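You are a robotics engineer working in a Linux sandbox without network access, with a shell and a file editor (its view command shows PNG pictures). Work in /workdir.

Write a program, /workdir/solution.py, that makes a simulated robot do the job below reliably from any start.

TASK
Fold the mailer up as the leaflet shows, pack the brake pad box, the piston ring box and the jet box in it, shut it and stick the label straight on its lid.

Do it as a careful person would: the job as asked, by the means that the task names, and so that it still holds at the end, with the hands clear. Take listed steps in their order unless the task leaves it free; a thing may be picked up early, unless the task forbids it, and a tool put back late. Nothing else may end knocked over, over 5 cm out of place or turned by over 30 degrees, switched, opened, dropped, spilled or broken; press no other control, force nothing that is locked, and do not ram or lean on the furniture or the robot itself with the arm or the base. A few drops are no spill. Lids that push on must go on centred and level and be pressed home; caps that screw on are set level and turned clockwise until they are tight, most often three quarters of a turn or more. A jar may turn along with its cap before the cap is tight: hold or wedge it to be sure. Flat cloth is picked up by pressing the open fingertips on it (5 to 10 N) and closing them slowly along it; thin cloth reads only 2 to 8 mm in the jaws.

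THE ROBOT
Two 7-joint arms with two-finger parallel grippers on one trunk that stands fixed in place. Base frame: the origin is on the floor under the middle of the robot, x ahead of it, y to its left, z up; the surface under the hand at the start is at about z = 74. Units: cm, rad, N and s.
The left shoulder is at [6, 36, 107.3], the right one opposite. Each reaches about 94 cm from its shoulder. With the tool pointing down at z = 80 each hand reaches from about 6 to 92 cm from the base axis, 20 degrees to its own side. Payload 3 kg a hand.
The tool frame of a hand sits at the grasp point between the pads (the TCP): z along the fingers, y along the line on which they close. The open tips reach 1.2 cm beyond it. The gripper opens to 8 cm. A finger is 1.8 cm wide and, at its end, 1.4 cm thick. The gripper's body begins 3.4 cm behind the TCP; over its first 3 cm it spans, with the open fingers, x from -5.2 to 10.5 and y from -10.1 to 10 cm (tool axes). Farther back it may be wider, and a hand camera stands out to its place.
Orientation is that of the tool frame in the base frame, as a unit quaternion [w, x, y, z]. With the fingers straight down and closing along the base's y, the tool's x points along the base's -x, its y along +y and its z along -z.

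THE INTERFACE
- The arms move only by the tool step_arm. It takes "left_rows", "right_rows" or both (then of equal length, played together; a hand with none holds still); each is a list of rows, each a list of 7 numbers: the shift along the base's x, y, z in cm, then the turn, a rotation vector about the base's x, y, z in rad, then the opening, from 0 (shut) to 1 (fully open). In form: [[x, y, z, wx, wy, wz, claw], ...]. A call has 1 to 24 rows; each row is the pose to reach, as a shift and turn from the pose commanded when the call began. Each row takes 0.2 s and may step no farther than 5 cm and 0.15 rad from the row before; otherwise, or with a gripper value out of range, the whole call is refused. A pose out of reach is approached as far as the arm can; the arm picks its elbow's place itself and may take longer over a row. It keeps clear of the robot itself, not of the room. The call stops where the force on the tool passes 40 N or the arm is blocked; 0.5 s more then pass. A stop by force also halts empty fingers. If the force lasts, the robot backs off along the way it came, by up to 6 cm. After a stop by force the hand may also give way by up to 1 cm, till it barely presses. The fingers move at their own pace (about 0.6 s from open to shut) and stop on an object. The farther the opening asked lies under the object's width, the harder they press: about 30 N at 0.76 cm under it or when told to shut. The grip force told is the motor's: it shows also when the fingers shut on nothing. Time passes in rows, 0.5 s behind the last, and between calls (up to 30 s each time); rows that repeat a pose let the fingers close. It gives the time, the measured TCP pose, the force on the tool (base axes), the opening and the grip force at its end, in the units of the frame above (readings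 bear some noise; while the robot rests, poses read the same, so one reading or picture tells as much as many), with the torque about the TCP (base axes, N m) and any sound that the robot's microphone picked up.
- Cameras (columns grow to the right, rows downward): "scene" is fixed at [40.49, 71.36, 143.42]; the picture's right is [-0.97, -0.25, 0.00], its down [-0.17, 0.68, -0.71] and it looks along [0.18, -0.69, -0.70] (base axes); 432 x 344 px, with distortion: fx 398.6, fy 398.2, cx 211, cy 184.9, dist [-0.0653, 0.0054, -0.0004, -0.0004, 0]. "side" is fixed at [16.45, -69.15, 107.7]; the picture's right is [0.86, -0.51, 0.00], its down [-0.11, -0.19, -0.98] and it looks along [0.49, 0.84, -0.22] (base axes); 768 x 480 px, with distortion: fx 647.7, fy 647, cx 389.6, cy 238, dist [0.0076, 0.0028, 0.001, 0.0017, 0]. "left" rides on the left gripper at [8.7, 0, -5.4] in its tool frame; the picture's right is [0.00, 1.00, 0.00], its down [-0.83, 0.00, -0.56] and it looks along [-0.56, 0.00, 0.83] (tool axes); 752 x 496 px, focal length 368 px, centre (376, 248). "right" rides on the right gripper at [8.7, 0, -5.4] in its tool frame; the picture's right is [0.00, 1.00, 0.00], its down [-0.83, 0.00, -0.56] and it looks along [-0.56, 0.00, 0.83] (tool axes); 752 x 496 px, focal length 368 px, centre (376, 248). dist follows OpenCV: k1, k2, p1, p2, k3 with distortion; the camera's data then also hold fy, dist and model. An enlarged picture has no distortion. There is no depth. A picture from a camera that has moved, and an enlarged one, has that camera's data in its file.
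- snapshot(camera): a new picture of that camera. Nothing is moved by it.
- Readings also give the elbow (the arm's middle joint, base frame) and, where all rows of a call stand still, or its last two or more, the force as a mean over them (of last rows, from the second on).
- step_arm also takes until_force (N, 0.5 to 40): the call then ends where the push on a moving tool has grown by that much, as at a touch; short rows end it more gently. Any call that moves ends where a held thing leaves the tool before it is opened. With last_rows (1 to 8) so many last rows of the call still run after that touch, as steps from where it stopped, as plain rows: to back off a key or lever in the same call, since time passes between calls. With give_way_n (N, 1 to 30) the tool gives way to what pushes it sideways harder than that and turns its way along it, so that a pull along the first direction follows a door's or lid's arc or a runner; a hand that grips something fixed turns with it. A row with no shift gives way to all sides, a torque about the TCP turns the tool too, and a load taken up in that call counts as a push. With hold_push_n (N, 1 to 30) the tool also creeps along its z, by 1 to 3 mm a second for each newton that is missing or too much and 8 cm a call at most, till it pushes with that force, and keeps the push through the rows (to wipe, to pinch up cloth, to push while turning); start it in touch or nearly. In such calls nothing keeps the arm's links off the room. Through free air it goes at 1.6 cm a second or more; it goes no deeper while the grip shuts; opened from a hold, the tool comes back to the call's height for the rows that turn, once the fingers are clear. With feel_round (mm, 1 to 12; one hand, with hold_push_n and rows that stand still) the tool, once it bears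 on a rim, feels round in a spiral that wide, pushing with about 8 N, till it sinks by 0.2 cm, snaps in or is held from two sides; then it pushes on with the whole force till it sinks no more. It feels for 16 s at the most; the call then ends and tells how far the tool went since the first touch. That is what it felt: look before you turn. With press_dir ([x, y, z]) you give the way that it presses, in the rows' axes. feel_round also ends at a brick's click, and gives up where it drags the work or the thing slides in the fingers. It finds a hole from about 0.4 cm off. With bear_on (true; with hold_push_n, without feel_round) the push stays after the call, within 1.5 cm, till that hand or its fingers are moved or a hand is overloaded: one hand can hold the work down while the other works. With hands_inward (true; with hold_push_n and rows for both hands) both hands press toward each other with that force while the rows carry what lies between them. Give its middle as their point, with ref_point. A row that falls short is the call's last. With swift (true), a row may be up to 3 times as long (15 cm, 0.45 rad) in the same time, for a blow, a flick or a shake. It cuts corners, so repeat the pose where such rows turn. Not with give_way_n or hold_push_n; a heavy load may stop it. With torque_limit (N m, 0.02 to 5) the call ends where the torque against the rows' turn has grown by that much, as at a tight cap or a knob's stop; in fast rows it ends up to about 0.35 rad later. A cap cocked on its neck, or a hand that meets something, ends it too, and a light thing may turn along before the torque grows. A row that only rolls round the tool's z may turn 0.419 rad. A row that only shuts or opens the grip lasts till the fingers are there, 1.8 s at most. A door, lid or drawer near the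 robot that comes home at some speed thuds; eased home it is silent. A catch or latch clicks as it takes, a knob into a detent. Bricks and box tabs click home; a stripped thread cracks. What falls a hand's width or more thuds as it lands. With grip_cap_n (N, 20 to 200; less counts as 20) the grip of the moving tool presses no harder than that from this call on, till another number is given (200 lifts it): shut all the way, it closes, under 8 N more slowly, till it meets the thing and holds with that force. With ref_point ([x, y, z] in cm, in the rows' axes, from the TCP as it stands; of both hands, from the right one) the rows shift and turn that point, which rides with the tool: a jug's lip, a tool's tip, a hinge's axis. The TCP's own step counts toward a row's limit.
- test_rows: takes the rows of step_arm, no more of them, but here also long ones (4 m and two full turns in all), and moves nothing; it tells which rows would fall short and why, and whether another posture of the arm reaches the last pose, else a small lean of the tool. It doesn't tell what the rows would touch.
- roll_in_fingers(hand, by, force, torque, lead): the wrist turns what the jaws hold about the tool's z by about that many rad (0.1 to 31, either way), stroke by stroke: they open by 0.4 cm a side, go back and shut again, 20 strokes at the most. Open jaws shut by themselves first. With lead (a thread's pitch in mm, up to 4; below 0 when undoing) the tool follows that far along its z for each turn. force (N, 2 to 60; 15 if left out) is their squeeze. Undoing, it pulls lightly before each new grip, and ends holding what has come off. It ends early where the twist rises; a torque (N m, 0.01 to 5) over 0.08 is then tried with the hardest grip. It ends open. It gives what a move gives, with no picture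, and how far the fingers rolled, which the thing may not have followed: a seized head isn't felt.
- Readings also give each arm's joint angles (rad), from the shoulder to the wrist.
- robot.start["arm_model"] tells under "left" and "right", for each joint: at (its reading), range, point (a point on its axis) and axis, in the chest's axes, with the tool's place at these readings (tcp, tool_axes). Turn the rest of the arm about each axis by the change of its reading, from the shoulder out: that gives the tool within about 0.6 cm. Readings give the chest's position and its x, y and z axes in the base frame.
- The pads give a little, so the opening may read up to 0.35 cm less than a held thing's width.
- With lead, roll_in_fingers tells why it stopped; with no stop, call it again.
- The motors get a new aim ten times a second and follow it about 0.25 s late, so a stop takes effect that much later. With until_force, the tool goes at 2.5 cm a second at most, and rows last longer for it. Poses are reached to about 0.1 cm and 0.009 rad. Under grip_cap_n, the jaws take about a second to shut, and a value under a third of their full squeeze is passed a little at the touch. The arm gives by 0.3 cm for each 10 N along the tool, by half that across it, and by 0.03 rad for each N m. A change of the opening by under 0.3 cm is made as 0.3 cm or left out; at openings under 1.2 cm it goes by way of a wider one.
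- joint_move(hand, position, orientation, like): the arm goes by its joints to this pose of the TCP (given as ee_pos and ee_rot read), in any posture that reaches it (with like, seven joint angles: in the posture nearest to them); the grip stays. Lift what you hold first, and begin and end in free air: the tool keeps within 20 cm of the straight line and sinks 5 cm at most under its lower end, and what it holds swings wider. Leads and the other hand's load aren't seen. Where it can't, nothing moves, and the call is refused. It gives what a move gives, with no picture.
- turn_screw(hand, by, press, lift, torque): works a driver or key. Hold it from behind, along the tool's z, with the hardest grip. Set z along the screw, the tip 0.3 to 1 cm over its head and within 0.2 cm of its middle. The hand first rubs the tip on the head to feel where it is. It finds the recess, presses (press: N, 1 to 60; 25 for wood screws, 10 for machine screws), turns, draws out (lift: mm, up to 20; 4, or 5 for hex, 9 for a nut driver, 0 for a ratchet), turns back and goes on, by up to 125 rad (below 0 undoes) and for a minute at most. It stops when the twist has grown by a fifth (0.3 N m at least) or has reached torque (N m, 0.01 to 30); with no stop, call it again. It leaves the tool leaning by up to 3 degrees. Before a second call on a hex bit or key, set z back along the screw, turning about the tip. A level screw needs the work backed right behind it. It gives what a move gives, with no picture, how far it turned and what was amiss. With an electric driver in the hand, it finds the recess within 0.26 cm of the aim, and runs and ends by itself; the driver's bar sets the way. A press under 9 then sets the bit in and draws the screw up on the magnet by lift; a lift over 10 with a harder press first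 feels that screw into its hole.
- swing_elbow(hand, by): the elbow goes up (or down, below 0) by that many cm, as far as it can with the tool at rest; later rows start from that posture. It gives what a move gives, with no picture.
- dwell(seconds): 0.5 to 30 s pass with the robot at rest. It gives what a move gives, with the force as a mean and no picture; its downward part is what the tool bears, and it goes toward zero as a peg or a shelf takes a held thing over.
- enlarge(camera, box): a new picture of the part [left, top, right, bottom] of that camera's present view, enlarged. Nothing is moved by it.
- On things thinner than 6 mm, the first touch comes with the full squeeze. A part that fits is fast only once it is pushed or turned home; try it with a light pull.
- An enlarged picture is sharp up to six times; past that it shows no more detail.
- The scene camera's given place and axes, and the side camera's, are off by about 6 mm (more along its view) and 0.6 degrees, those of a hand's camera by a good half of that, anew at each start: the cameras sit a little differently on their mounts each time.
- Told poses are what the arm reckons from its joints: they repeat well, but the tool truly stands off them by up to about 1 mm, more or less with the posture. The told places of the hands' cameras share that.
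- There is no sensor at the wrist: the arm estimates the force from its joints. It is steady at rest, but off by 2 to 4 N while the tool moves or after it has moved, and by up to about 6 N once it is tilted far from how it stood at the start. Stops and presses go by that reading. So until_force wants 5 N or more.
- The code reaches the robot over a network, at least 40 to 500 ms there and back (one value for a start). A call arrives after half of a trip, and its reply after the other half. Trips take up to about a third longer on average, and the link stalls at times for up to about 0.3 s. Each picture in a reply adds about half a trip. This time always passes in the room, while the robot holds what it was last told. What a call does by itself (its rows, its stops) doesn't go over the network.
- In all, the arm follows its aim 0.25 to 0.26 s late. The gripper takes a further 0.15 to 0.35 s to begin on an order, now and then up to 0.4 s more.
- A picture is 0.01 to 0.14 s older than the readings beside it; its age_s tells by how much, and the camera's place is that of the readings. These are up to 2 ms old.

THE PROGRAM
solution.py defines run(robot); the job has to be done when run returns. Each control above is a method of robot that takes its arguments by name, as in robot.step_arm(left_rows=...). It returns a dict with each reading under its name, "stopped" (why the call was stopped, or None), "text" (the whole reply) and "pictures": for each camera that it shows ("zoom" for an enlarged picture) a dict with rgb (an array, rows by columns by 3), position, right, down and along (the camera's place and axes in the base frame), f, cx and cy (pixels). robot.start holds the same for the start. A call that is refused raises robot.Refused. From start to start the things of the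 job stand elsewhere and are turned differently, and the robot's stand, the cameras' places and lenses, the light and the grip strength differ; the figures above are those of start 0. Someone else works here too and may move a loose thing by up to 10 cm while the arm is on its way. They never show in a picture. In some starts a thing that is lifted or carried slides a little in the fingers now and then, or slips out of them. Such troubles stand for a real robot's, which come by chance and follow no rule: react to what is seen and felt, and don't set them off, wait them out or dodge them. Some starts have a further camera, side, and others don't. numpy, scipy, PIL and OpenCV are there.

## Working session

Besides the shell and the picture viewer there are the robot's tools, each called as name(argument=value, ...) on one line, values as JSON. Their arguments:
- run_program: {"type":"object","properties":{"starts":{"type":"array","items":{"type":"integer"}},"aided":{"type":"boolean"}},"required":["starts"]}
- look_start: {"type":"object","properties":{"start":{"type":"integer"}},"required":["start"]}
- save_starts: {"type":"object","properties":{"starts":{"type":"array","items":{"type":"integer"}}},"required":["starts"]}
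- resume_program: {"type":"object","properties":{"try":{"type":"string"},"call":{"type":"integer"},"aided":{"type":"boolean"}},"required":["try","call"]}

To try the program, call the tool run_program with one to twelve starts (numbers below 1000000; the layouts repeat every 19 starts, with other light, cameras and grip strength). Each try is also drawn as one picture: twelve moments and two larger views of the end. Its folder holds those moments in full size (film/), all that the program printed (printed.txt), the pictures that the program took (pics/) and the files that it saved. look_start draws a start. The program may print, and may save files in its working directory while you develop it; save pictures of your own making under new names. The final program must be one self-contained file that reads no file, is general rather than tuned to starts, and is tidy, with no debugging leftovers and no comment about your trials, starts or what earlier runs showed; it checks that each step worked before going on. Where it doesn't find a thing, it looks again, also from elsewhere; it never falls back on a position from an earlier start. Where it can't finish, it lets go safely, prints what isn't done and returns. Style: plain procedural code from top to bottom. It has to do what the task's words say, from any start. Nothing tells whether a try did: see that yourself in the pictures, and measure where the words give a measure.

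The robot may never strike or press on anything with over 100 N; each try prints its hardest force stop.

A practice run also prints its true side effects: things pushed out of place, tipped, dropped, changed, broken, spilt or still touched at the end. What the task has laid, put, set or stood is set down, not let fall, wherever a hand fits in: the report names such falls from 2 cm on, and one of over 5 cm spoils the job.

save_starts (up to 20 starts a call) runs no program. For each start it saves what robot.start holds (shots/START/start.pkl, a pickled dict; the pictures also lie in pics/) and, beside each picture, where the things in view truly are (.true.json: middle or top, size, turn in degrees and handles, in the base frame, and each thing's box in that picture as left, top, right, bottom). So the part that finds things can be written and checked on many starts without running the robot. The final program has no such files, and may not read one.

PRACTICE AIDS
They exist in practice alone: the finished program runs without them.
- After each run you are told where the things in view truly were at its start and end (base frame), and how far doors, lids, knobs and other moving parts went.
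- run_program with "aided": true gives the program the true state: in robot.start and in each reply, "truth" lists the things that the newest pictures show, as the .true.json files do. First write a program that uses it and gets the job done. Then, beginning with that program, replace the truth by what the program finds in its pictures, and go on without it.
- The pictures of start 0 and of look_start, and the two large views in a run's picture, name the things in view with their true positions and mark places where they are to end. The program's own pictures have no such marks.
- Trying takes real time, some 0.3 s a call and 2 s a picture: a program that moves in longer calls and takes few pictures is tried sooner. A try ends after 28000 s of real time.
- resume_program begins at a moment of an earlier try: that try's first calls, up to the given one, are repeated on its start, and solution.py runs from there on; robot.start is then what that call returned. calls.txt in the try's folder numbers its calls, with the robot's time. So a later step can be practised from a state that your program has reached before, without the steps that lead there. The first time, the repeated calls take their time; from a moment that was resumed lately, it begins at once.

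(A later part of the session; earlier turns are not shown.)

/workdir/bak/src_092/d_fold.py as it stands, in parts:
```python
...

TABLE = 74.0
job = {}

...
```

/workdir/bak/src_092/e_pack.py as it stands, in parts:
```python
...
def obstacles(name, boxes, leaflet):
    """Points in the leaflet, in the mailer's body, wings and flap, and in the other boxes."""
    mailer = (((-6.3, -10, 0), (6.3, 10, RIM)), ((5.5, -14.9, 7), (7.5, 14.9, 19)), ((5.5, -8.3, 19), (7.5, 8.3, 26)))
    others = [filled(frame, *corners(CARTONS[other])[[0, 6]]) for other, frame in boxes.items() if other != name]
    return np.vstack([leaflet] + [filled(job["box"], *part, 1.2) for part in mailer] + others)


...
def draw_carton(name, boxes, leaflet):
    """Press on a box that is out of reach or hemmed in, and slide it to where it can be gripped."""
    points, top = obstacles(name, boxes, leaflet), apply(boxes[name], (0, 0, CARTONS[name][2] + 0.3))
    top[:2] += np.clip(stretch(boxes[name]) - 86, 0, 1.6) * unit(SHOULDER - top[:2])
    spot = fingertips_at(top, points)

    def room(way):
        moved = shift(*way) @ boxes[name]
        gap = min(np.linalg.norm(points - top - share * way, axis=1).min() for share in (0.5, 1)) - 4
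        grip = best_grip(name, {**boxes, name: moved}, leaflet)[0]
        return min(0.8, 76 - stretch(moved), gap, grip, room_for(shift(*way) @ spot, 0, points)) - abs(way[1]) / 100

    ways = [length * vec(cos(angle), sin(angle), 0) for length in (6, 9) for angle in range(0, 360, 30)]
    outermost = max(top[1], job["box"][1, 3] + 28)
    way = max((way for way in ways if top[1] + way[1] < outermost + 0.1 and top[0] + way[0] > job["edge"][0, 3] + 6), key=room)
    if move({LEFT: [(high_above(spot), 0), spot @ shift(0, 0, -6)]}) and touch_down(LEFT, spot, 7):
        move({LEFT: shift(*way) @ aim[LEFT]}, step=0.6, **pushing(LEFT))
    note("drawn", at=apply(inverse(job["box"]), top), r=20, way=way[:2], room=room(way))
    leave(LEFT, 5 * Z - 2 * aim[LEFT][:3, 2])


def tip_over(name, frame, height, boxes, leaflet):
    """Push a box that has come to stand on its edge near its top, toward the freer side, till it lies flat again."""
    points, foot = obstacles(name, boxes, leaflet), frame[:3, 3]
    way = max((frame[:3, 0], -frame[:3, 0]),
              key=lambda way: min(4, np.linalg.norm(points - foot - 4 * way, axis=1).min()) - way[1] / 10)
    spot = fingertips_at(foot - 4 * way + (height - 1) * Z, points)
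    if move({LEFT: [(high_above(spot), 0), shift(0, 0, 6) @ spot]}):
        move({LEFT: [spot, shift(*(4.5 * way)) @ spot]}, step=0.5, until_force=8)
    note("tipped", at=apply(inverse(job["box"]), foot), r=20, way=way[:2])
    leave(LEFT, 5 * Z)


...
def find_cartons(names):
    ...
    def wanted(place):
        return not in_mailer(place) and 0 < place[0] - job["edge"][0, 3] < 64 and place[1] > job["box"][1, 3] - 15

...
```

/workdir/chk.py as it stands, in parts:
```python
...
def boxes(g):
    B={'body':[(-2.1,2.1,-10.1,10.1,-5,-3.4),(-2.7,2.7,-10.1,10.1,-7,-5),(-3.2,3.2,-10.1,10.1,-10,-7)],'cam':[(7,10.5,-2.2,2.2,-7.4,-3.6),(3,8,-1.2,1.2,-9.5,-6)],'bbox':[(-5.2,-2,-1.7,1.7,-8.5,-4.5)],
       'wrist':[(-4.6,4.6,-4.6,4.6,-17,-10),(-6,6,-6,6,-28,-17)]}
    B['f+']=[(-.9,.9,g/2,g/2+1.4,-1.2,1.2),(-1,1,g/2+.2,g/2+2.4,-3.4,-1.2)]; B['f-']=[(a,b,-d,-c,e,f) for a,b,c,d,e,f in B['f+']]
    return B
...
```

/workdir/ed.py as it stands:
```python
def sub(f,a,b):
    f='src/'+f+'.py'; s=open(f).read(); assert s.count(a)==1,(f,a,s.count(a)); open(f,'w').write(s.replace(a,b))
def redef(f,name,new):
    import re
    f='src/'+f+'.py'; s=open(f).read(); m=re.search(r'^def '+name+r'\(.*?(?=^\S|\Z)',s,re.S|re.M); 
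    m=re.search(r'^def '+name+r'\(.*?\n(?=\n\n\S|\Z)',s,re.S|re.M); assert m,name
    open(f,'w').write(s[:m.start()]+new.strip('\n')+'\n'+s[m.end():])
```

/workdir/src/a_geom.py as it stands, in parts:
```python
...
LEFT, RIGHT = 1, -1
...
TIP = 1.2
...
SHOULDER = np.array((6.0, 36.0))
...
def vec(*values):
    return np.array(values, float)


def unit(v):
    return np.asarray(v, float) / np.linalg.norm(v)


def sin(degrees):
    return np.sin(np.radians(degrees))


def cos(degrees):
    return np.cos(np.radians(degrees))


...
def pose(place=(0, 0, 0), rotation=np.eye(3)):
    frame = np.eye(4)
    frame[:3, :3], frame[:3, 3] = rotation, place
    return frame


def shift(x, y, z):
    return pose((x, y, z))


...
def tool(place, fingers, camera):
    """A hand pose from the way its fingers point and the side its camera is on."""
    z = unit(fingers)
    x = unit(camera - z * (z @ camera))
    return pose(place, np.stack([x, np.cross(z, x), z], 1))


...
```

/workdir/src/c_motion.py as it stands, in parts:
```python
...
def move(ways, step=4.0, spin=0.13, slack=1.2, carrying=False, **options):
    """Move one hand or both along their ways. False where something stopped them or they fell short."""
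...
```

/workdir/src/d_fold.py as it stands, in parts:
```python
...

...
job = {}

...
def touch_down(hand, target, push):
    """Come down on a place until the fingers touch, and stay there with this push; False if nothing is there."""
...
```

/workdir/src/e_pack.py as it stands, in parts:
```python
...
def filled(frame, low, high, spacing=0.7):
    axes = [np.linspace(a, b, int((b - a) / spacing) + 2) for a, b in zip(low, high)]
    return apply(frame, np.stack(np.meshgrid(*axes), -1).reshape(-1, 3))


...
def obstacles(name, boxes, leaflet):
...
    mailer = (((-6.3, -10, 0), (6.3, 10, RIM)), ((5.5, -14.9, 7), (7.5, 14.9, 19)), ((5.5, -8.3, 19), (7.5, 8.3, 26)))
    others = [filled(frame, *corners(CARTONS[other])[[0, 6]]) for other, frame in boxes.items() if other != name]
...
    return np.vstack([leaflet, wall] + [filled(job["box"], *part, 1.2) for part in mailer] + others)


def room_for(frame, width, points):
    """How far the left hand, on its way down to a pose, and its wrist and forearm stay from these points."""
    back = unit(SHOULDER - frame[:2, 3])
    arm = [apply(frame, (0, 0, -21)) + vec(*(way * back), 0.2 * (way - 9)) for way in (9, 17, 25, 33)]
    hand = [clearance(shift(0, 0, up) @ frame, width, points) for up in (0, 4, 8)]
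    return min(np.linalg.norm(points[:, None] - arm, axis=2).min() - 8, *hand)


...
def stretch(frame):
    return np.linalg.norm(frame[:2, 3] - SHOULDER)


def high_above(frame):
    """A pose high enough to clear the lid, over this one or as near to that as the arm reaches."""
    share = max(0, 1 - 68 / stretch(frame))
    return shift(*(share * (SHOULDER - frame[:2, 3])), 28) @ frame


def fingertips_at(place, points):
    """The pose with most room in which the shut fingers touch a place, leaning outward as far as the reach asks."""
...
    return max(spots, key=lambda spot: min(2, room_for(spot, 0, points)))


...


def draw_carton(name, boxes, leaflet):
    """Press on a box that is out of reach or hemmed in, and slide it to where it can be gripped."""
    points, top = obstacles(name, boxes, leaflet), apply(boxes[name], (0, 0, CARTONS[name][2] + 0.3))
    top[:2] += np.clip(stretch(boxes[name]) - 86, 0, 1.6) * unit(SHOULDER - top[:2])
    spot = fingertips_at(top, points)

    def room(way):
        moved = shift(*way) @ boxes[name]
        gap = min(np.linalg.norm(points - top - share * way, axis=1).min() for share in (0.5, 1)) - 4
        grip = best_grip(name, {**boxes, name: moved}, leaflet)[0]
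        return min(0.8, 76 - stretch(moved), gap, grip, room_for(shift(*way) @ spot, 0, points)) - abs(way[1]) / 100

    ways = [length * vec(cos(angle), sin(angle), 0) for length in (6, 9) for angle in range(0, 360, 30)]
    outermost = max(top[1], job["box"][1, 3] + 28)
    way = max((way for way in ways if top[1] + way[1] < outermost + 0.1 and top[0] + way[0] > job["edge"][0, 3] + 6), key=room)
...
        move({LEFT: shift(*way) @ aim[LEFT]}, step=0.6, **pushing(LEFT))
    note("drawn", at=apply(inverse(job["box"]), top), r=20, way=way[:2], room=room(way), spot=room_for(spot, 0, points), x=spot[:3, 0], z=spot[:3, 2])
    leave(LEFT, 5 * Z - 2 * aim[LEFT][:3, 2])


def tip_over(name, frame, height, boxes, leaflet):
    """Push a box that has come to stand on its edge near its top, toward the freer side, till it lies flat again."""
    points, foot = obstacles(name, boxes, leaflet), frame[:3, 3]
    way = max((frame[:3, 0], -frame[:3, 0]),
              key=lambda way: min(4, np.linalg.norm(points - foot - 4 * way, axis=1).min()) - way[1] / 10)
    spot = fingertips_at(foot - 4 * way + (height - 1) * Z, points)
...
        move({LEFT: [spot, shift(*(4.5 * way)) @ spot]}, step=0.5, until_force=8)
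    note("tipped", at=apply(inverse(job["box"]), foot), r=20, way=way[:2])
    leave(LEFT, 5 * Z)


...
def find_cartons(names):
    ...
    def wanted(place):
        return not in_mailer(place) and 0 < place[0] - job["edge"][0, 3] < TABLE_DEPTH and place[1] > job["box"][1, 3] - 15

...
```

View /workdir/v/a.png

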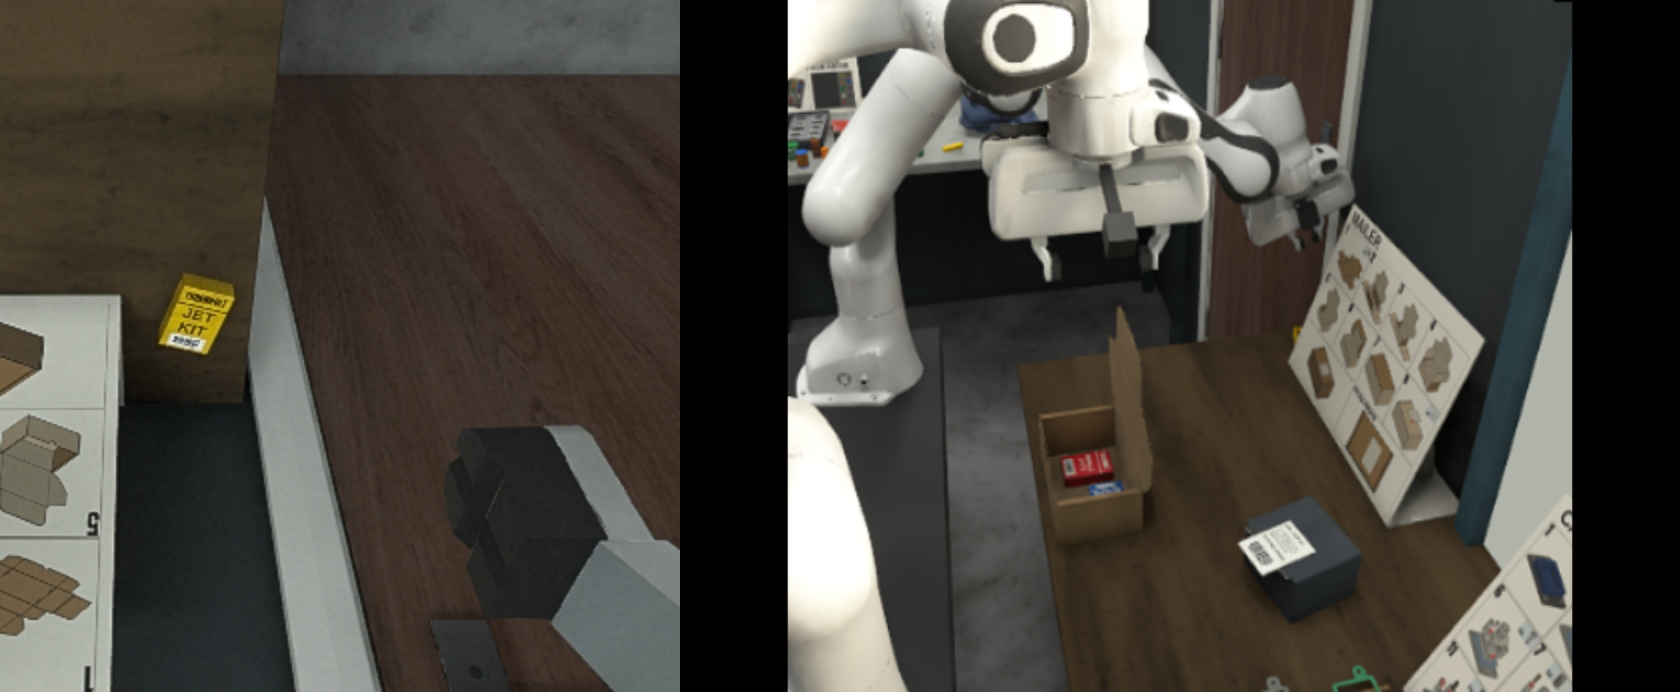

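```bash
cd /workdir && python3 - <<'E'
exec(open('ed.py').read())
sub('d_fold','TABLE = 74.0\n','TABLE, TABLE_DEPTH = 74.0, 63.0\n')
sub('e_pack','''    """Points in the leaflet, in the mailer's body, wings and flap, and in the other boxes."""''','''    """Points in the leaflet, in the wall behind the table, in the mailer's body, wings and flap, and in the other boxes."""''')
sub('e_pack','''    return np.vstack([leaflet] + [filled''','''    wall = filled(shift(job["edge"][0, 3] + TABLE_DEPTH, 0, TABLE), (0, -10, 0), (2, 50, 30), 2.1)
    return np.vstack([leaflet, wall] + [filled''')
sub('e_pack','''job["edge"][0, 3] < 64 and''','''job["edge"][0, 3] < TABLE_DEPTH and''')
redef('e_pack','fingertips_at','''def fingertips_at(place, points):
    """The pose with most room in which the shut fingers touch a place, leaning outward as far as the reach asks."""
    far, outward = stretch(pose(place)), unit(place[:2] - SHOULDER)
    spots = [tool(place, vec(*(sin(slant) * outward), -cos(slant)), vec(cos(roll), sin(roll), 0)) @ shift(0, 0, -TIP)
             for slant in ([20, 0] if far < 72 else [20, 28] if far < 83 else [28]) for roll in (180, 90, 150, 120)]
    return max(spots, key=lambda spot: min(2, room_for(spot, 0, points)))


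def reach_for(spot):
    """Bring the shut left hand to just over a pose, feeling its way over the last stretch; whether it got there."""
    return (move({LEFT: [(high_above(spot), 0), spot @ shift(0, 0, -10)]})
            and move({LEFT: shift(0, 0, 0.9) @ spot}, step=0.5, until_force=12))
''')
sub('e_pack','''    if move({LEFT: [(high_above(spot), 0), spot @ shift(0, 0, -6)]}) and touch_down(LEFT, spot, 7):''','''    if reach_for(spot) and touch_down(LEFT, spot, 7):''')
sub('e_pack','''    if move({LEFT: [(high_above(spot), 0), shift(0, 0, 6) @ spot]}):
''','''    if reach_for(spot):
''')
sub('e_pack','''r=20, way=way[:2], room=room(way))''','''r=20, way=way[:2], room=room(way), spot=room_for(spot, 0, points), x=spot[:3, 0], z=spot[:3, 2])''')
E
grep -n "def filled" -A4 src/e_pack.py; grep -n "def tool" -A8 src/a_geom.py; ls runs/093_start110/ck_* | tr '\n' ' ' | sed 's/runs\/093_start110\///g'; python3 build.py "pack" 093_start110 let_go_of_front_wallRIGHT "{'boxes':1}"
```

```text
26:def filled(frame, low, high, spacing=0.7):
27-    axes = [np.linspace(a, b, int((b - a) / spacing) + 2) for a, b in zip(low, high)]
28-    return apply(frame, np.stack(np.meshgrid(*axes), -1).reshape(-1, 3))
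29-
30-
73:def tool(place, fingers, camera):
74-    """A hand pose from the way its fingers point and the side its camera is on."""
75-    z = unit(fingers)
76-    x = unit(camera - z * (z @ camera))
77-    return pose(place, np.stack([x, np.cross(z, x), z], 1))
78-
79-
80-def difference(a, b):
81-    """The shift and the rotation vector that lead from pose a to pose b."""
ck_109.pkl ck_11.pkl ck_114.pkl ck_126.pkl ck_142.pkl ck_147.pkl ck_150.pkl ck_161.pkl ck_164.pkl ck_17.pkl ck_176.pkl ck_189.pkl ck_193.pkl ck_208.pkl ck_21.pkl ck_210.pkl ck_214.pkl ck_216.pkl ck_219.pkl ck_223.pkl ck_229.pkl ck_232.pkl ck_237.pkl ck_252.pkl ck_254.pkl ck_258.pkl ck_26.pkl ck_260.pkl ck_263.pkl ck_267.pkl ck_281.pkl ck_287.pkl ck_30.pkl ck_304.pkl ck_310.pkl ck_320.pkl ck_328.pkl ck_334.pkl ck_344.pkl ck_35.pkl ck_352.pkl ck_356.pkl ck_364.pkl ck_367.pkl ck_377.pkl ck_380.pkl ck_388.pkl ck_391.pkl ck_399.pkl ck_402.pkl ck_410.pkl ck_413.pkl ck_421.pkl ck_424.pkl ck_432.pkl ck_435.pkl ck_44.pkl ck_443.pkl ck_446.pkl ck_454.pkl ck_457.pkl ck_465.pkl ck_468.pkl ck_476.pkl ck_479.pkl ck_487.pkl ck_490.pkl ck_494.pkl ck_55.pkl ck_73.pkl ck_83.pkl ck_91.pkl ck_crease_back_wall.pkl ck_drag_to_edge.pkl ck_fold_back_ears.pkl ck_fold_front_ears.pkl ck_hold_front_wallRIGHT.pkl ck_let_go_of_front_wallRIGHT.pkl ck_let_go_of_wallLEFT.pkl ck_let_go_of_wallRIGHT.pkl ck_locate_label.pkl ck_make_room.pkl ck_raise_side_wallLEFT.pkl ck_raise_side_wallRIGHT.pkl ck_release_back_wallLEFT.pkl ck_roll_side_wallLEFT.pkl ck_roll_side_wallRIGHT.pkl ck_slide_back.pkl ck_survey.pkl ck_take_front_wall.pkl resume 093_start110 call 276
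```

```bash
cd /workdir && python3 build.py "pack" 093_start110 352 "{'boxes':1,'loud':1}"
```

```text
resume 093_start110 call 352
```

resume_program(try="093_start110", call=352, aided=true)

```text
start 110: the program ran to its end; ended at 846 s after 73 calls; force stops 1, the hardest at 40 N; side effects: none; picture: runs/097_start110/film.png
truly, at the start (base frame, cm): mailer middle [43.2, 6.8, 74.1], turned -109.0 degrees; brake pad box middle [60.4, 23.3, 74.9], turned -96.0 degrees; mailer inside top [43.6, 6.7, 74.3], turned -109.0 degrees; piston ring box middle [70.8, 23.2, 74.8], turned -87.0 degrees; jet box middle [82.4, 29.2, 74.8], turned 73.0 degrees; label middle [60.0, -25.7, 81.5], turned -76.0 degrees; label feeder middle [63.9, -24.7, 77.7], turned -76.0 degrees; mailer left inner wall middle [50.0, 26.8, 74.1], turned to 0.0 degrees (shut 90.0, open 0.0); mailer right lid wing middle [57.8, -10.2, 74.1], turned to 0.0 degrees (shut 90.0, open 0.0); mailer left wall top middle [48.7, 23.2, 74.1], turned to 0.0 degrees (shut 90.0, open 0.0); mailer right back ear middle [48.3, -7.9, 74.1], turned to 0.0 degrees (shut 90.0, open 0.0); mailer left outer wall middle [47.5, 19.5, 74.1], turned to 0.0 degrees (shut 90.0, open 0.0); mailer left front ear middle [38.1, 21.5, 74.1], turned to -0.0 degrees (shut 90.0, open 0.0); mailer left back ear middle [56.2, 15.3, 74.1], turned to 0.0 degrees (shut 90.0, open 0.0); mailer right wall top middle [37.7, -9.6, 74.1], turned to 0.0 degrees (shut 90.0, open 0.0); mailer right inner wall middle [36.4, -13.2, 74.1], turned to 0.0 degrees (shut 90.0, open 0.0)
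truly, at the end (base frame, cm): mailer middle [39.0, -1.9, 74.1], turned -88.0 degrees; brake pad box middle [39.3, 2.1, 75.2], turned -89.0 degrees; mailer inside top [39.4, -1.9, 74.3], turned -88.0 degrees; piston ring box middle [41.7, -5.1, 75.1], turned 2.0 degrees; jet box middle [37.0, -4.8, 75.1], turned -178.0 degrees; label middle [60.0, -25.7, 81.5], turned -76.0 degrees; mailer left lid wing middle [45.1, 9.7, 87.3], turned to -1.4 degrees (shut 90.0, open 0.0); mailer right lid wing middle [45.8, -13.0, 87.3], turned to -0.8 degrees (shut 90.0, open 0.0); mailer tuck flap middle [45.6, -1.7, 96.4], turned to 0.0 degrees (shut 90.0, open 0.0); mailer left wall top middle [38.7, 7.6, 81.3], turned to 89.4 degrees (shut 90.0, open 0.0); mailer right wall top middle [39.3, -11.4, 81.3], turned to 89.1 degrees (shut 90.0, open 0.0); mailer left outer wall middle [38.7, 8.0, 77.7], turned to 89.6 degrees (shut 90.0, open 0.0); mailer right outer wall middle [39.3, -11.7, 77.7], turned to 89.6 degrees (shut 90.0, open 0.0); mailer lid middle [45.4, -1.7, 87.2], turned to -1.0 degrees (shut 90.0, open 0.0); mailer left front ear middle [35.3, 7.5, 77.6], turned to 90.0 degrees (shut 90.0, open 0.0); mailer left inner wall middle [38.7, 7.2, 77.8], turned to 90.0 degrees (shut 90.0, open 0.0)
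truly, parts that move: mailer left inner wall turns from 90 (shut) to 0 (open) degrees: 0 at the start, 0 to 109.2 on the way, 90 at the end; mailer right lid wing turns from 90 (shut) to 0 (open) degrees: 0 at the start, -5.2 to 0.2 on the way, -0.8 at the end; mailer left wall top turns from 90 (shut) to 0 (open) degrees: 0 at the start, -0.3 to 99 on the way, 89.4 at the end; mailer right back ear turns from 90 (shut) to 0 (open) degrees: 0 at the start, 0 to 172 on the way, 89.5 at the end; mailer left outer wall turns from 90 (shut) to 0 (open) degrees: 0 at the start, -0.4 to 90.6 on the way, 89.6 at the end; mailer left front ear turns from 90 (shut) to 0 (open) degrees: -0 at the start, -41 to 172 on the way, 90 at the end; mailer left back ear turns from 90 (shut) to 0 (open) degrees: 0 at the start, 0 to 172 on the way, 90 at the end; mailer right wall top turns from 90 (shut) to 0 (open) degrees: 0 at the start, -0.3 to 98.7 on the way, 89.1 at the end
[358] chosen: Ri=90 Rt=89 M=[-0.1 -0.1  0.  -0.   0. ] b[0.33, 3.69, 1.2] p[2.39, -3.29, 1.1] | L[-4 -1  1] 7.99 R[0 2 1] 7.99 rooms=[-0.5] standing=0 leaf=5220
[363] drawn: Ri=90 Rt=89 M=[-0.1 -0.1  0.  -0.   0. ] b[0.33, 3.69, 1.2] p[2.39, -3.29, 1.1] | L[-2 -2 -1] 0.00 R[0 1 2] 7.99 way=[-9.  0.] room=0.72 spot=2.15 x=[-0.8  0.5 -0.3] z=[ 0.3 -0.  -0.9]
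[371] chosen: Ri=90 Rt=89 M=[-0.1 -0.1  0.  -0.   0. ] b[0.33, 3.69, 1.2] p[2.39, -3.29, 1.1] | L[-2 -1  2] 7.99 R[1 1 1] 7.99 rooms=[-2.2] standing=0 leaf=5220
[378] drawn: Ri=90 Rt=89 M=[-0.1 -0.1  0.  -0.   0. ] b[0.33, 3.69, 1.2] p[2.39, -3.29, 1.1] | L[-2 -1  5] 0.00 R[1 2 0] 7.99 way=[-6.  0.] room=-0.49 spot=0.12 x=[-0.4  0.9 -0.2] z=[ 0.5 -0.  -0.9]
before l j[0.79, -0.8, -0.39, 2.7, -0.3, 1.22, -0.91] e[ -4  51 135] f[-2  0  4] r j[0.23, -0.72, -0.01, 2.7, -0.01, 1.16, -1.38] e[ -8 -39 137] f[2 4 0]
by joints l j[0.37, -0.75, -0.02, 2.72, -0.02, 1.17, -1.18] e[ -8  42 136] f[-3 -3  1] r j[0.23, -0.72, -0.01, 2.7, -0.01, 1.16, -1.38] e[ -8 -39 137] f[2 3 1]
[388] chosen: Ri=90 Rt=89 M=[-0.1 -0.   0.  -0.   0. ] b[0.33, 3.69, 1.2] p[2.39, -3.29, 1.1] | L[-4 -1  0] 7.99 R[1 1 1] 7.99 rooms=[-0.5] standing=0 leaf=5220
[395] drawn: Ri=90 Rt=89 M=[-0.1 -0.   0.  -0.   0. ] b[0.33, 3.69, 1.2] p[2.39, -3.29, 1.1] | L[ 0 -2  7] 0.00 R[0 1 1] 7.99 way=[-9.  0.] room=0.8 spot=2.59 x=[-0.8  0.5 -0.3] z=[ 0.3 -0.  -0.9]
[403] chosen: Ri=90 Rt=89 M=[-0.1 -0.   0.   0.   0. ] b[0.33, 3.69, 1.2] p[2.39, -3.29, 1.1] | L[-2 -2  3] 7.99 R[0 2 0] 7.99 rooms=[0.2] standing=0 leaf=5220
[409] hover: Ri=90 Rt=89 M=[-0.1 -0.   0.   0.   0. ] b[0.33, 3.69, 1.2] p[2.39, -3.29, 1.1] | L[-4 -3  2] 7.99 R[0 1 1] 7.99 xy=[72.9 29.4 74.1] yaw=74.16 misfit=0.02
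[419] lowered: B=90 Li=90 Ri=90 Rt=89 M=[-0.1 -0.   0.   0.   0. ] b[0.33, 3.69, 1.2] p[2.59, -3.29, 1.1] j[-2.09, -2.63, 2.7] | L[-2 -2  3] 6.44 R[2 1 1] 7.99
DONE 425
```

```bash
cd /workdir && python3 build.py "..fold_front_ears"
```

```text
(no output)
```

run_program(starts=[113,11,7,20], aided=true)

```text
start 113: the program ran to its end; ended at 353 s after 157 calls; force stops 0; side effects: parcel left inner is still touched; picture: runs/098_start113/film.png
truly, at the start (base frame, cm): mailer middle [36.3, -1.9, 74.1], turned -100.0 degrees; brake pad box middle [52.9, 22.3, 74.9], turned -3.0 degrees; mailer inside top [36.7, -2.0, 74.3], turned -100.0 degrees; piston ring box middle [65.9, 21.7, 74.8], turned -139.0 degrees; jet box middle [59.7, 13.0, 74.8], turned -101.0 degrees; label middle [51.9, -28.8, 81.5], turned -112.0 degrees; label feeder middle [55.6, -30.3, 77.7], turned -112.0 degrees; mailer right lid wing middle [53.3, -16.4, 74.1], turned to 0.0 degrees (shut 90.0, open 0.0); mailer right back ear middle [43.6, -15.6, 74.1], turned to 0.0 degrees (shut 90.0, open 0.0); mailer tuck flap middle [64.3, -6.8, 74.1], turned to -0.0 degrees (shut 90.0, open 0.0); mailer lid middle [55.2, -5.2, 74.1], turned to -0.0 degrees (shut 90.0, open 0.0); mailer left inner wall middle [40.0, 18.9, 74.1], turned to 0.0 degrees (shut 90.0, open 0.0); mailer left wall top middle [39.3, 15.1, 74.1], turned to 0.0 degrees (shut 90.0, open 0.0); mailer back wall middle [45.9, -3.6, 74.1], turned to -0.0 degrees (shut 90.0, open 0.0); mailer leaflet middle [82.6, -3.0, 88.5], turned -90.0 degrees; mailer left outer wall middle [38.6, 11.3, 74.1], turned to 0.0 degrees (shut 90.0, open 0.0)
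truly, at the end (base frame, cm): mailer middle [33.1, 4.7, 74.2], turned -89.0 degrees; brake pad box middle [52.9, 22.3, 74.9], turned -3.0 degrees; mailer inside top [33.5, 4.7, 74.3], turned -89.0 degrees; piston ring box middle [65.9, 21.7, 74.8], turned -139.0 degrees; jet box middle [59.7, 13.0, 74.8], turned -101.0 degrees; label middle [51.9, -28.8, 81.5], turned -112.0 degrees; mailer left inner wall middle [32.8, 25.8, 74.1], turned to 0.2 degrees (shut 90.0, open 0.0); mailer left wall top middle [32.9, 21.9, 74.1], turned to -0.2 degrees (shut 90.0, open 0.0); mailer left outer wall middle [32.9, 18.1, 74.2], turned to -0.0 degrees (shut 90.0, open 0.0); mailer left back ear middle [40.8, 17.0, 77.1], turned to 0.4 degrees (shut 90.0, open 0.0); mailer left front ear middle [29.4, 13.6, 77.7], turned to 100.8 degrees (shut 90.0, open 0.0); mailer left lid wing middle [45.9, 16.2, 85.4], turned to -0.9 degrees (shut 90.0, open 0.0); mailer back wall middle [41.1, 4.8, 77.2], turned to 59.4 degrees (shut 90.0, open 0.0); mailer front wall middle [26.8, 4.6, 77.7], turned to 87.6 degrees (shut 90.0, open 0.0); mailer right lid wing middle [46.2, -6.5, 85.4], turned to 0.0 degrees (shut 90.0, open 0.0); mailer lid middle [46.0, 4.8, 85.4], turned to -0.4 degrees (shut 90.0, open 0.0)
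truly, parts that move: mailer right lid wing turns from 90 (shut) to 0 (open) degrees: 0 at the start, 0 to 0 on the way, 0 at the end; mailer right back ear turns from 90 (shut) to 0 (open) degrees: 0 at the start, 0 to 0.1 on the way, 0.1 at the end; mailer tuck flap turns from 90 (shut) to 0 (open) degrees: -0 at the start, -0 to 0.3 on the way, 0.1 at the end; mailer lid turns from 90 (shut) to 0 (open) degrees: -0 at the start, -0.4 to 3.2 on the way, -0.4 at the end; mailer left inner wall turns from 90 (shut) to 0 (open) degrees: 0 at the start, 0 to 0.4 on the way, 0.2 at the end; mailer left wall top turns from 90 (shut) to 0 (open) degrees: 0 at the start, -0.3 to 0.2 on the way, -0.2 at the end; mailer back wall turns from 90 (shut) to 0 (open) degrees: -0 at the start, -0 to 132.8 on the way, 59.4 at the end; mailer left outer wall turns from 90 (shut) to 0 (open) degrees: 0 at the start, -0.5 to 0.1 on the way, -0 at the end
DONE 157

start 11: the program ran to its end; ended at 369 s after 161 calls; force stops 0; side effects: parcel left inner is still touched; picture: runs/098_start11/film.png
truly, at the start (base frame, cm): mailer middle [41.0, 7.0, 74.1], turned -99.0 degrees; brake pad box middle [53.4, 37.1, 74.9], turned 31.0 degrees; mailer inside top [41.4, 7.0, 74.3], turned -99.0 degrees; piston ring box middle [64.3, 39.6, 74.8], turned 86.0 degrees; jet box middle [67.1, 29.5, 74.8], turned 60.0 degrees; label middle [53.5, -20.7, 81.5], turned -75.0 degrees; mailer right back ear middle [48.5, -6.6, 74.1], turned to 0.0 degrees (shut 90.0, open 0.0); mailer right outer wall middle [38.9, -6.2, 74.1], turned to 0.0 degrees (shut 90.0, open 0.0); mailer right lid wing middle [58.2, -7.2, 74.1], turned to 0.0 degrees (shut 90.0, open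 0.0); label feeder middle [57.5, -19.7, 77.7], turned -75.0 degrees; mailer back wall middle [50.6, 5.5, 74.1], turned to -0.0 degrees (shut 90.0, open 0.0); mailer right wall top middle [38.3, -10.0, 74.1], turned to 0.0 degrees (shut 90.0, open 0.0); mailer right inner wall middle [37.7, -13.8, 74.1], turned to 0.0 degrees (shut 90.0, open 0.0); mailer lid middle [60.0, 4.0, 74.1], turned to -0.0 degrees (shut 90.0, open 0.0); mailer left inner wall middle [44.3, 27.9, 74.1], turned to 0.0 degrees (shut 90.0, open 0.0); mailer right front ear middle [29.6, -3.6, 74.1], turned to -0.0 degrees (shut 90.0, open 0.0)
truly, at the end (base frame, cm): mailer middle [33.0, 13.6, 74.2], turned -89.0 degrees; brake pad box middle [53.4, 37.1, 74.9], turned 31.0 degrees; mailer inside top [33.4, 13.6, 74.3], turned -89.0 degrees; piston ring box middle [64.3, 39.6, 74.8], turned 86.0 degrees; jet box middle [67.1, 29.5, 74.8], turned 60.0 degrees; label middle [53.5, -20.7, 81.5], turned -75.0 degrees; mailer left wall top middle [32.6, 30.8, 74.1], turned to -0.3 degrees (shut 90.0, open 0.0); mailer left inner wall middle [32.5, 34.7, 74.1], turned to 0.3 degrees (shut 90.0, open 0.0); mailer left outer wall middle [32.7, 26.9, 74.2], turned to 0.0 degrees (shut 90.0, open 0.0); mailer left back ear middle [40.8, 26.0, 77.0], turned to 0.4 degrees (shut 90.0, open 0.0); mailer left front ear middle [29.2, 22.4, 77.7], turned to 101.1 degrees (shut 90.0, open 0.0); mailer left lid wing middle [46.4, 25.2, 84.9], turned to -1.5 degrees (shut 90.0, open 0.0); mailer back wall middle [41.1, 13.7, 77.1], turned to 55.6 degrees (shut 90.0, open 0.0); mailer front wall middle [26.7, 13.4, 77.7], turned to 87.6 degrees (shut 90.0, open 0.0); mailer right lid wing middle [46.8, 2.5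, 84.9], turned to 0.2 degrees (shut 90.0, open 0.0); mailer lid middle [46.6, 13.8, 84.9], turned to -0.7 degrees (shut 90.0, open 0.0)
truly, parts that move: mailer right back ear turns from 90 (shut) to 0 (open) degrees: 0 at the start, 0 to 0.1 on the way, 0.1 at the end; mailer right outer wall turns from 90 (shut) to 0 (open) degrees: 0 at the start, -0.2 to 0.2 on the way, 0.1 at the end; mailer right lid wing turns from 90 (shut) to 0 (open) degrees: 0 at the start, 0 to 0.2 on the way, 0.2 at the end; mailer back wall turns from 90 (shut) to 0 (open) degrees: -0 at the start, -0 to 132.7 on the way, 55.6 at the end; mailer right wall top turns from 90 (shut) to 0 (open) degrees: 0 at the start, -0.3 to 0 on the way, -0.3 at the end; mailer right inner wall turns from 90 (shut) to 0 (open) degrees: 0 at the start, 0 to 0.3 on the way, 0.2 at the end; mailer lid turns from 90 (shut) to 0 (open) degrees: -0 at the start, -0.7 to 2.9 on the way, -0.7 at the end; mailer left inner wall turns from 90 (shut) to 0 (open) degrees: 0 at the start, 0 to 0.4 on the way, 0.3 at the end
DONE 161

start 7: the program ran to its end; ended at 322 s after 148 calls; force stops 0; side effects: parcel left inner is still touched; picture: runs/098_start7/film.png
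truly, at the start (base frame, cm): mailer middle [51.0, 3.2, 74.1], turned -100.0 degrees; brake pad box middle [71.4, 26.2, 74.9], turned 83.0 degrees; mailer inside top [51.4, 3.2, 74.3], turned -100.0 degrees; piston ring box middle [83.5, 27.6, 74.8], turned -4.0 degrees; jet box middle [71.8, 19.0, 74.8], turned -95.0 degrees; label middle [73.2, -24.6, 81.5], turned -99.0 degrees; mailer right back ear middle [58.4, -10.4, 74.1], turned to 0.0 degrees (shut 90.0, open 0.0); mailer right inner wall middle [47.5, -17.6, 74.1], turned to 0.0 degrees (shut 90.0, open 0.0); mailer right wall top middle [48.1, -13.8, 74.1], turned to 0.0 degrees (shut 90.0, open 0.0); mailer right lid wing middle [68.1, -11.2, 74.1], turned to 0.0 degrees (shut 90.0, open 0.0); mailer right outer wall middle [48.7, -10.0, 74.1], turned to 0.0 degrees (shut 90.0, open 0.0); label feeder middle [77.2, -25.2, 77.7], turned -99.0 degrees; mailer back wall middle [60.6, 1.6, 74.1], turned to -0.0 degrees (shut 90.0, open 0.0); mailer lid middle [70.0, 0.0, 74.1], turned to -0.0 degrees (shut 90.0, open 0.0); mailer right front ear middle [39.5, -7.3, 74.1], turned to -0.0 degrees (shut 90.0, open 0.0); mailer left inner wall middle [54.5, 24.0, 74.1], turned to 0.0 degrees (shut 90.0, open 0.0)
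truly, at the end (base frame, cm): mailer middle [48.4, 3.0, 74.2], turned -90.0 degrees; brake pad box middle [71.4, 26.2, 74.9], turned 83.0 degrees; mailer inside top [48.8, 3.0, 74.3], turned -90.0 degrees; piston ring box middle [83.5, 27.6, 74.8], turned -4.0 degrees; jet box middle [71.8, 19.0, 74.8], turned -95.0 degrees; label middle [73.2, -24.6, 81.5], turned -99.0 degrees; mailer left inner wall middle [48.5, 24.1, 74.1], turned to 0.3 degrees (shut 90.0, open 0.0); mailer left wall top middle [48.5, 20.3, 74.1], turned to -0.3 degrees (shut 90.0, open 0.0); mailer left outer wall middle [48.5, 16.4, 74.2], turned to 0.0 degrees (shut 90.0, open 0.0); mailer left back ear middle [56.2, 15.2, 77.2], turned to 0.4 degrees (shut 90.0, open 0.0); mailer left front ear middle [44.8, 12.0, 77.7], turned to 100.9 degrees (shut 90.0, open 0.0); mailer left lid wing middle [60.6, 14.3, 85.8], turned to 1.2 degrees (shut 90.0, open 0.0); mailer front wall middle [42.0, 3.1, 77.7], turned to 86.0 degrees (shut 90.0, open 0.0); mailer back wall middle [56.2, 3.0, 77.3], turned to 62.7 degrees (shut 90.0, open 0.0); mailer right lid wing middle [60.5, -8.4, 85.8], turned to 0.1 degrees (shut 90.0, open 0.0); mailer lid middle [60.6, 3.0, 85.8], turned to 0.0 degrees (shut 90.0, open 0.0)
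truly, parts that move: mailer right back ear turns from 90 (shut) to 0 (open) degrees: 0 at the start, 0 to 0.1 on the way, 0.1 at the end; mailer right inner wall turns from 90 (shut) to 0 (open) degrees: 0 at the start, 0 to 0.6 on the way, 0.2 at the end; mailer right wall top turns from 90 (shut) to 0 (open) degrees: 0 at the start, -0.3 to 0.2 on the way, -0.3 at the end; mailer right lid wing turns from 90 (shut) to 0 (open) degrees: 0 at the start, 0 to 0.2 on the way, 0.1 at the end; mailer right outer wall turns from 90 (shut) to 0 (open) degrees: 0 at the start, -1 to 0.4 on the way, 0.1 at the end; mailer back wall turns from 90 (shut) to 0 (open) degrees: -0 at the start, -0 to 133.2 on the way, 62.7 at the end; mailer lid turns from 90 (shut) to 0 (open) degrees: -0 at the start, -0 to 2.7 on the way, 0 at the end; mailer right front ear turns from 90 (shut) to 0 (open) degrees: -0 at the start, -35.9 to 172 on the way, 99.9 at the end
DONE 148

start 20: the program ran to its end; ended at 295 s after 145 calls; force stops 0; side effects: parcel left inner is still touched; picture: runs/098_start20/film.png
truly, at the start (base frame, cm): mailer middle [47.1, -10.3, 74.1], turned -109.0 degrees; brake pad box middle [66.4, 17.9, 74.9], turned 38.0 degrees; mailer inside top [47.5, -10.5, 74.3], turned -109.0 degrees; piston ring box middle [81.3, 20.3, 74.8], turned -135.0 degrees; jet box middle [65.6, 5.8, 74.8], turned -105.0 degrees; label middle [64.3, -38.9, 81.5], turned -89.0 degrees; mailer right back ear middle [52.2, -25.1, 74.1], turned to 0.0 degrees (shut 90.0, open 0.0); mailer back wall middle [56.3, -13.5, 74.1], turned to -0.0 degrees (shut 90.0, open 0.0); mailer right outer wall middle [42.8, -23.0, 74.1], turned to 0.0 degrees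 (shut 90.0, open 0.0); mailer right wall top middle [41.5, -26.7, 74.1], turned to 0.0 degrees (shut 90.0, open 0.0); mailer right lid wing middle [61.7, -27.4, 74.1], turned to 0.0 degrees (shut 90.0, open 0.0); mailer lid middle [65.3, -16.6, 74.1], turned to -0.0 degrees (shut 90.0, open 0.0); mailer right inner wall middle [40.3, -30.3, 74.1], turned to 0.0 degrees (shut 90.0, open 0.0); mailer right front ear middle [34.1, -18.8, 74.1], turned to -0.0 degrees (shut 90.0, open 0.0); mailer front wall middle [38.0, -7.2, 74.1], turned to 0.0 degrees (shut 90.0, open 0.0); mailer left back ear middle [60.2, -1.9, 74.1], turned to 0.0 degrees (shut 90.0, open 0.0)
truly, at the end (base frame, cm): mailer middle [43.5, -7.2, 74.2], turned -90.0 degrees; brake pad box middle [66.4, 17.9, 74.9], turned 38.0 degrees; mailer inside top [43.9, -7.2, 74.3], turned -90.0 degrees; piston ring box middle [81.3, 20.3, 74.8], turned -135.0 degrees; jet box middle [65.6, 5.8, 74.8], turned -105.0 degrees; label middle [64.3, -38.9, 81.5], turned -89.0 degrees; mailer left inner wall middle [43.5, 13.9, 74.1], turned to 0.3 degrees (shut 90.0, open 0.0); mailer left wall top middle [43.5, 10.1, 74.1], turned to -0.3 degrees (shut 90.0, open 0.0); mailer left outer wall middle [43.5, 6.2, 74.2], turned to 0.0 degrees (shut 90.0, open 0.0); mailer left back ear middle [51.1, 5.0, 77.2], turned to 0.4 degrees (shut 90.0, open 0.0); mailer left front ear middle [39.7, 1.8, 77.8], turned to 101.1 degrees (shut 90.0, open 0.0); mailer left lid wing middle [55.4, 4.1, 85.9], turned to 1.2 degrees (shut 90.0, open 0.0); mailer front wall middle [37.0, -7.2, 77.7], turned to 84.5 degrees (shut 90.0, open 0.0); mailer back wall middle [51.2, -7.2, 77.3], turned to 63.7 degrees (shut 90.0, open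 0.0); mailer right lid wing middle [55.4, -18.6, 85.9], turned to 0.1 degrees (shut 90.0, open 0.0); mailer lid middle [55.4, -7.2, 85.9], turned to -0.1 degrees (shut 90.0, open 0.0)
truly, parts that move: mailer right back ear turns from 90 (shut) to 0 (open) degrees: 0 at the start, 0 to 0.1 on the way, 0.1 at the end; mailer back wall turns from 90 (shut) to 0 (open) degrees: -0 at the start, -0 to 133.2 on the way, 63.7 at the end; mailer right outer wall turns from 90 (shut) to 0 (open) degrees: 0 at the start, -0.9 to 0.6 on the way, 0.4 at the end; mailer right wall top turns from 90 (shut) to 0 (open) degrees: 0 at the start, -0.3 to 0.2 on the way, -0.3 at the end; mailer right lid wing turns from 90 (shut) to 0 (open) degrees: 0 at the start, 0 to 0.1 on the way, 0.1 at the end; mailer lid turns from 90 (shut) to 0 (open) degrees: -0 at the start, -0.1 to 2.8 on the way, -0.1 at the end; mailer right inner wall turns from 90 (shut) to 0 (open) degrees: 0 at the start, 0 to 0.6 on the way, 0.2 at the end; mailer right front ear turns from 90 (shut) to 0 (open) degrees: -0 at the start, -39.3 to 172 on the way, 100 at the end
DONE 145
```

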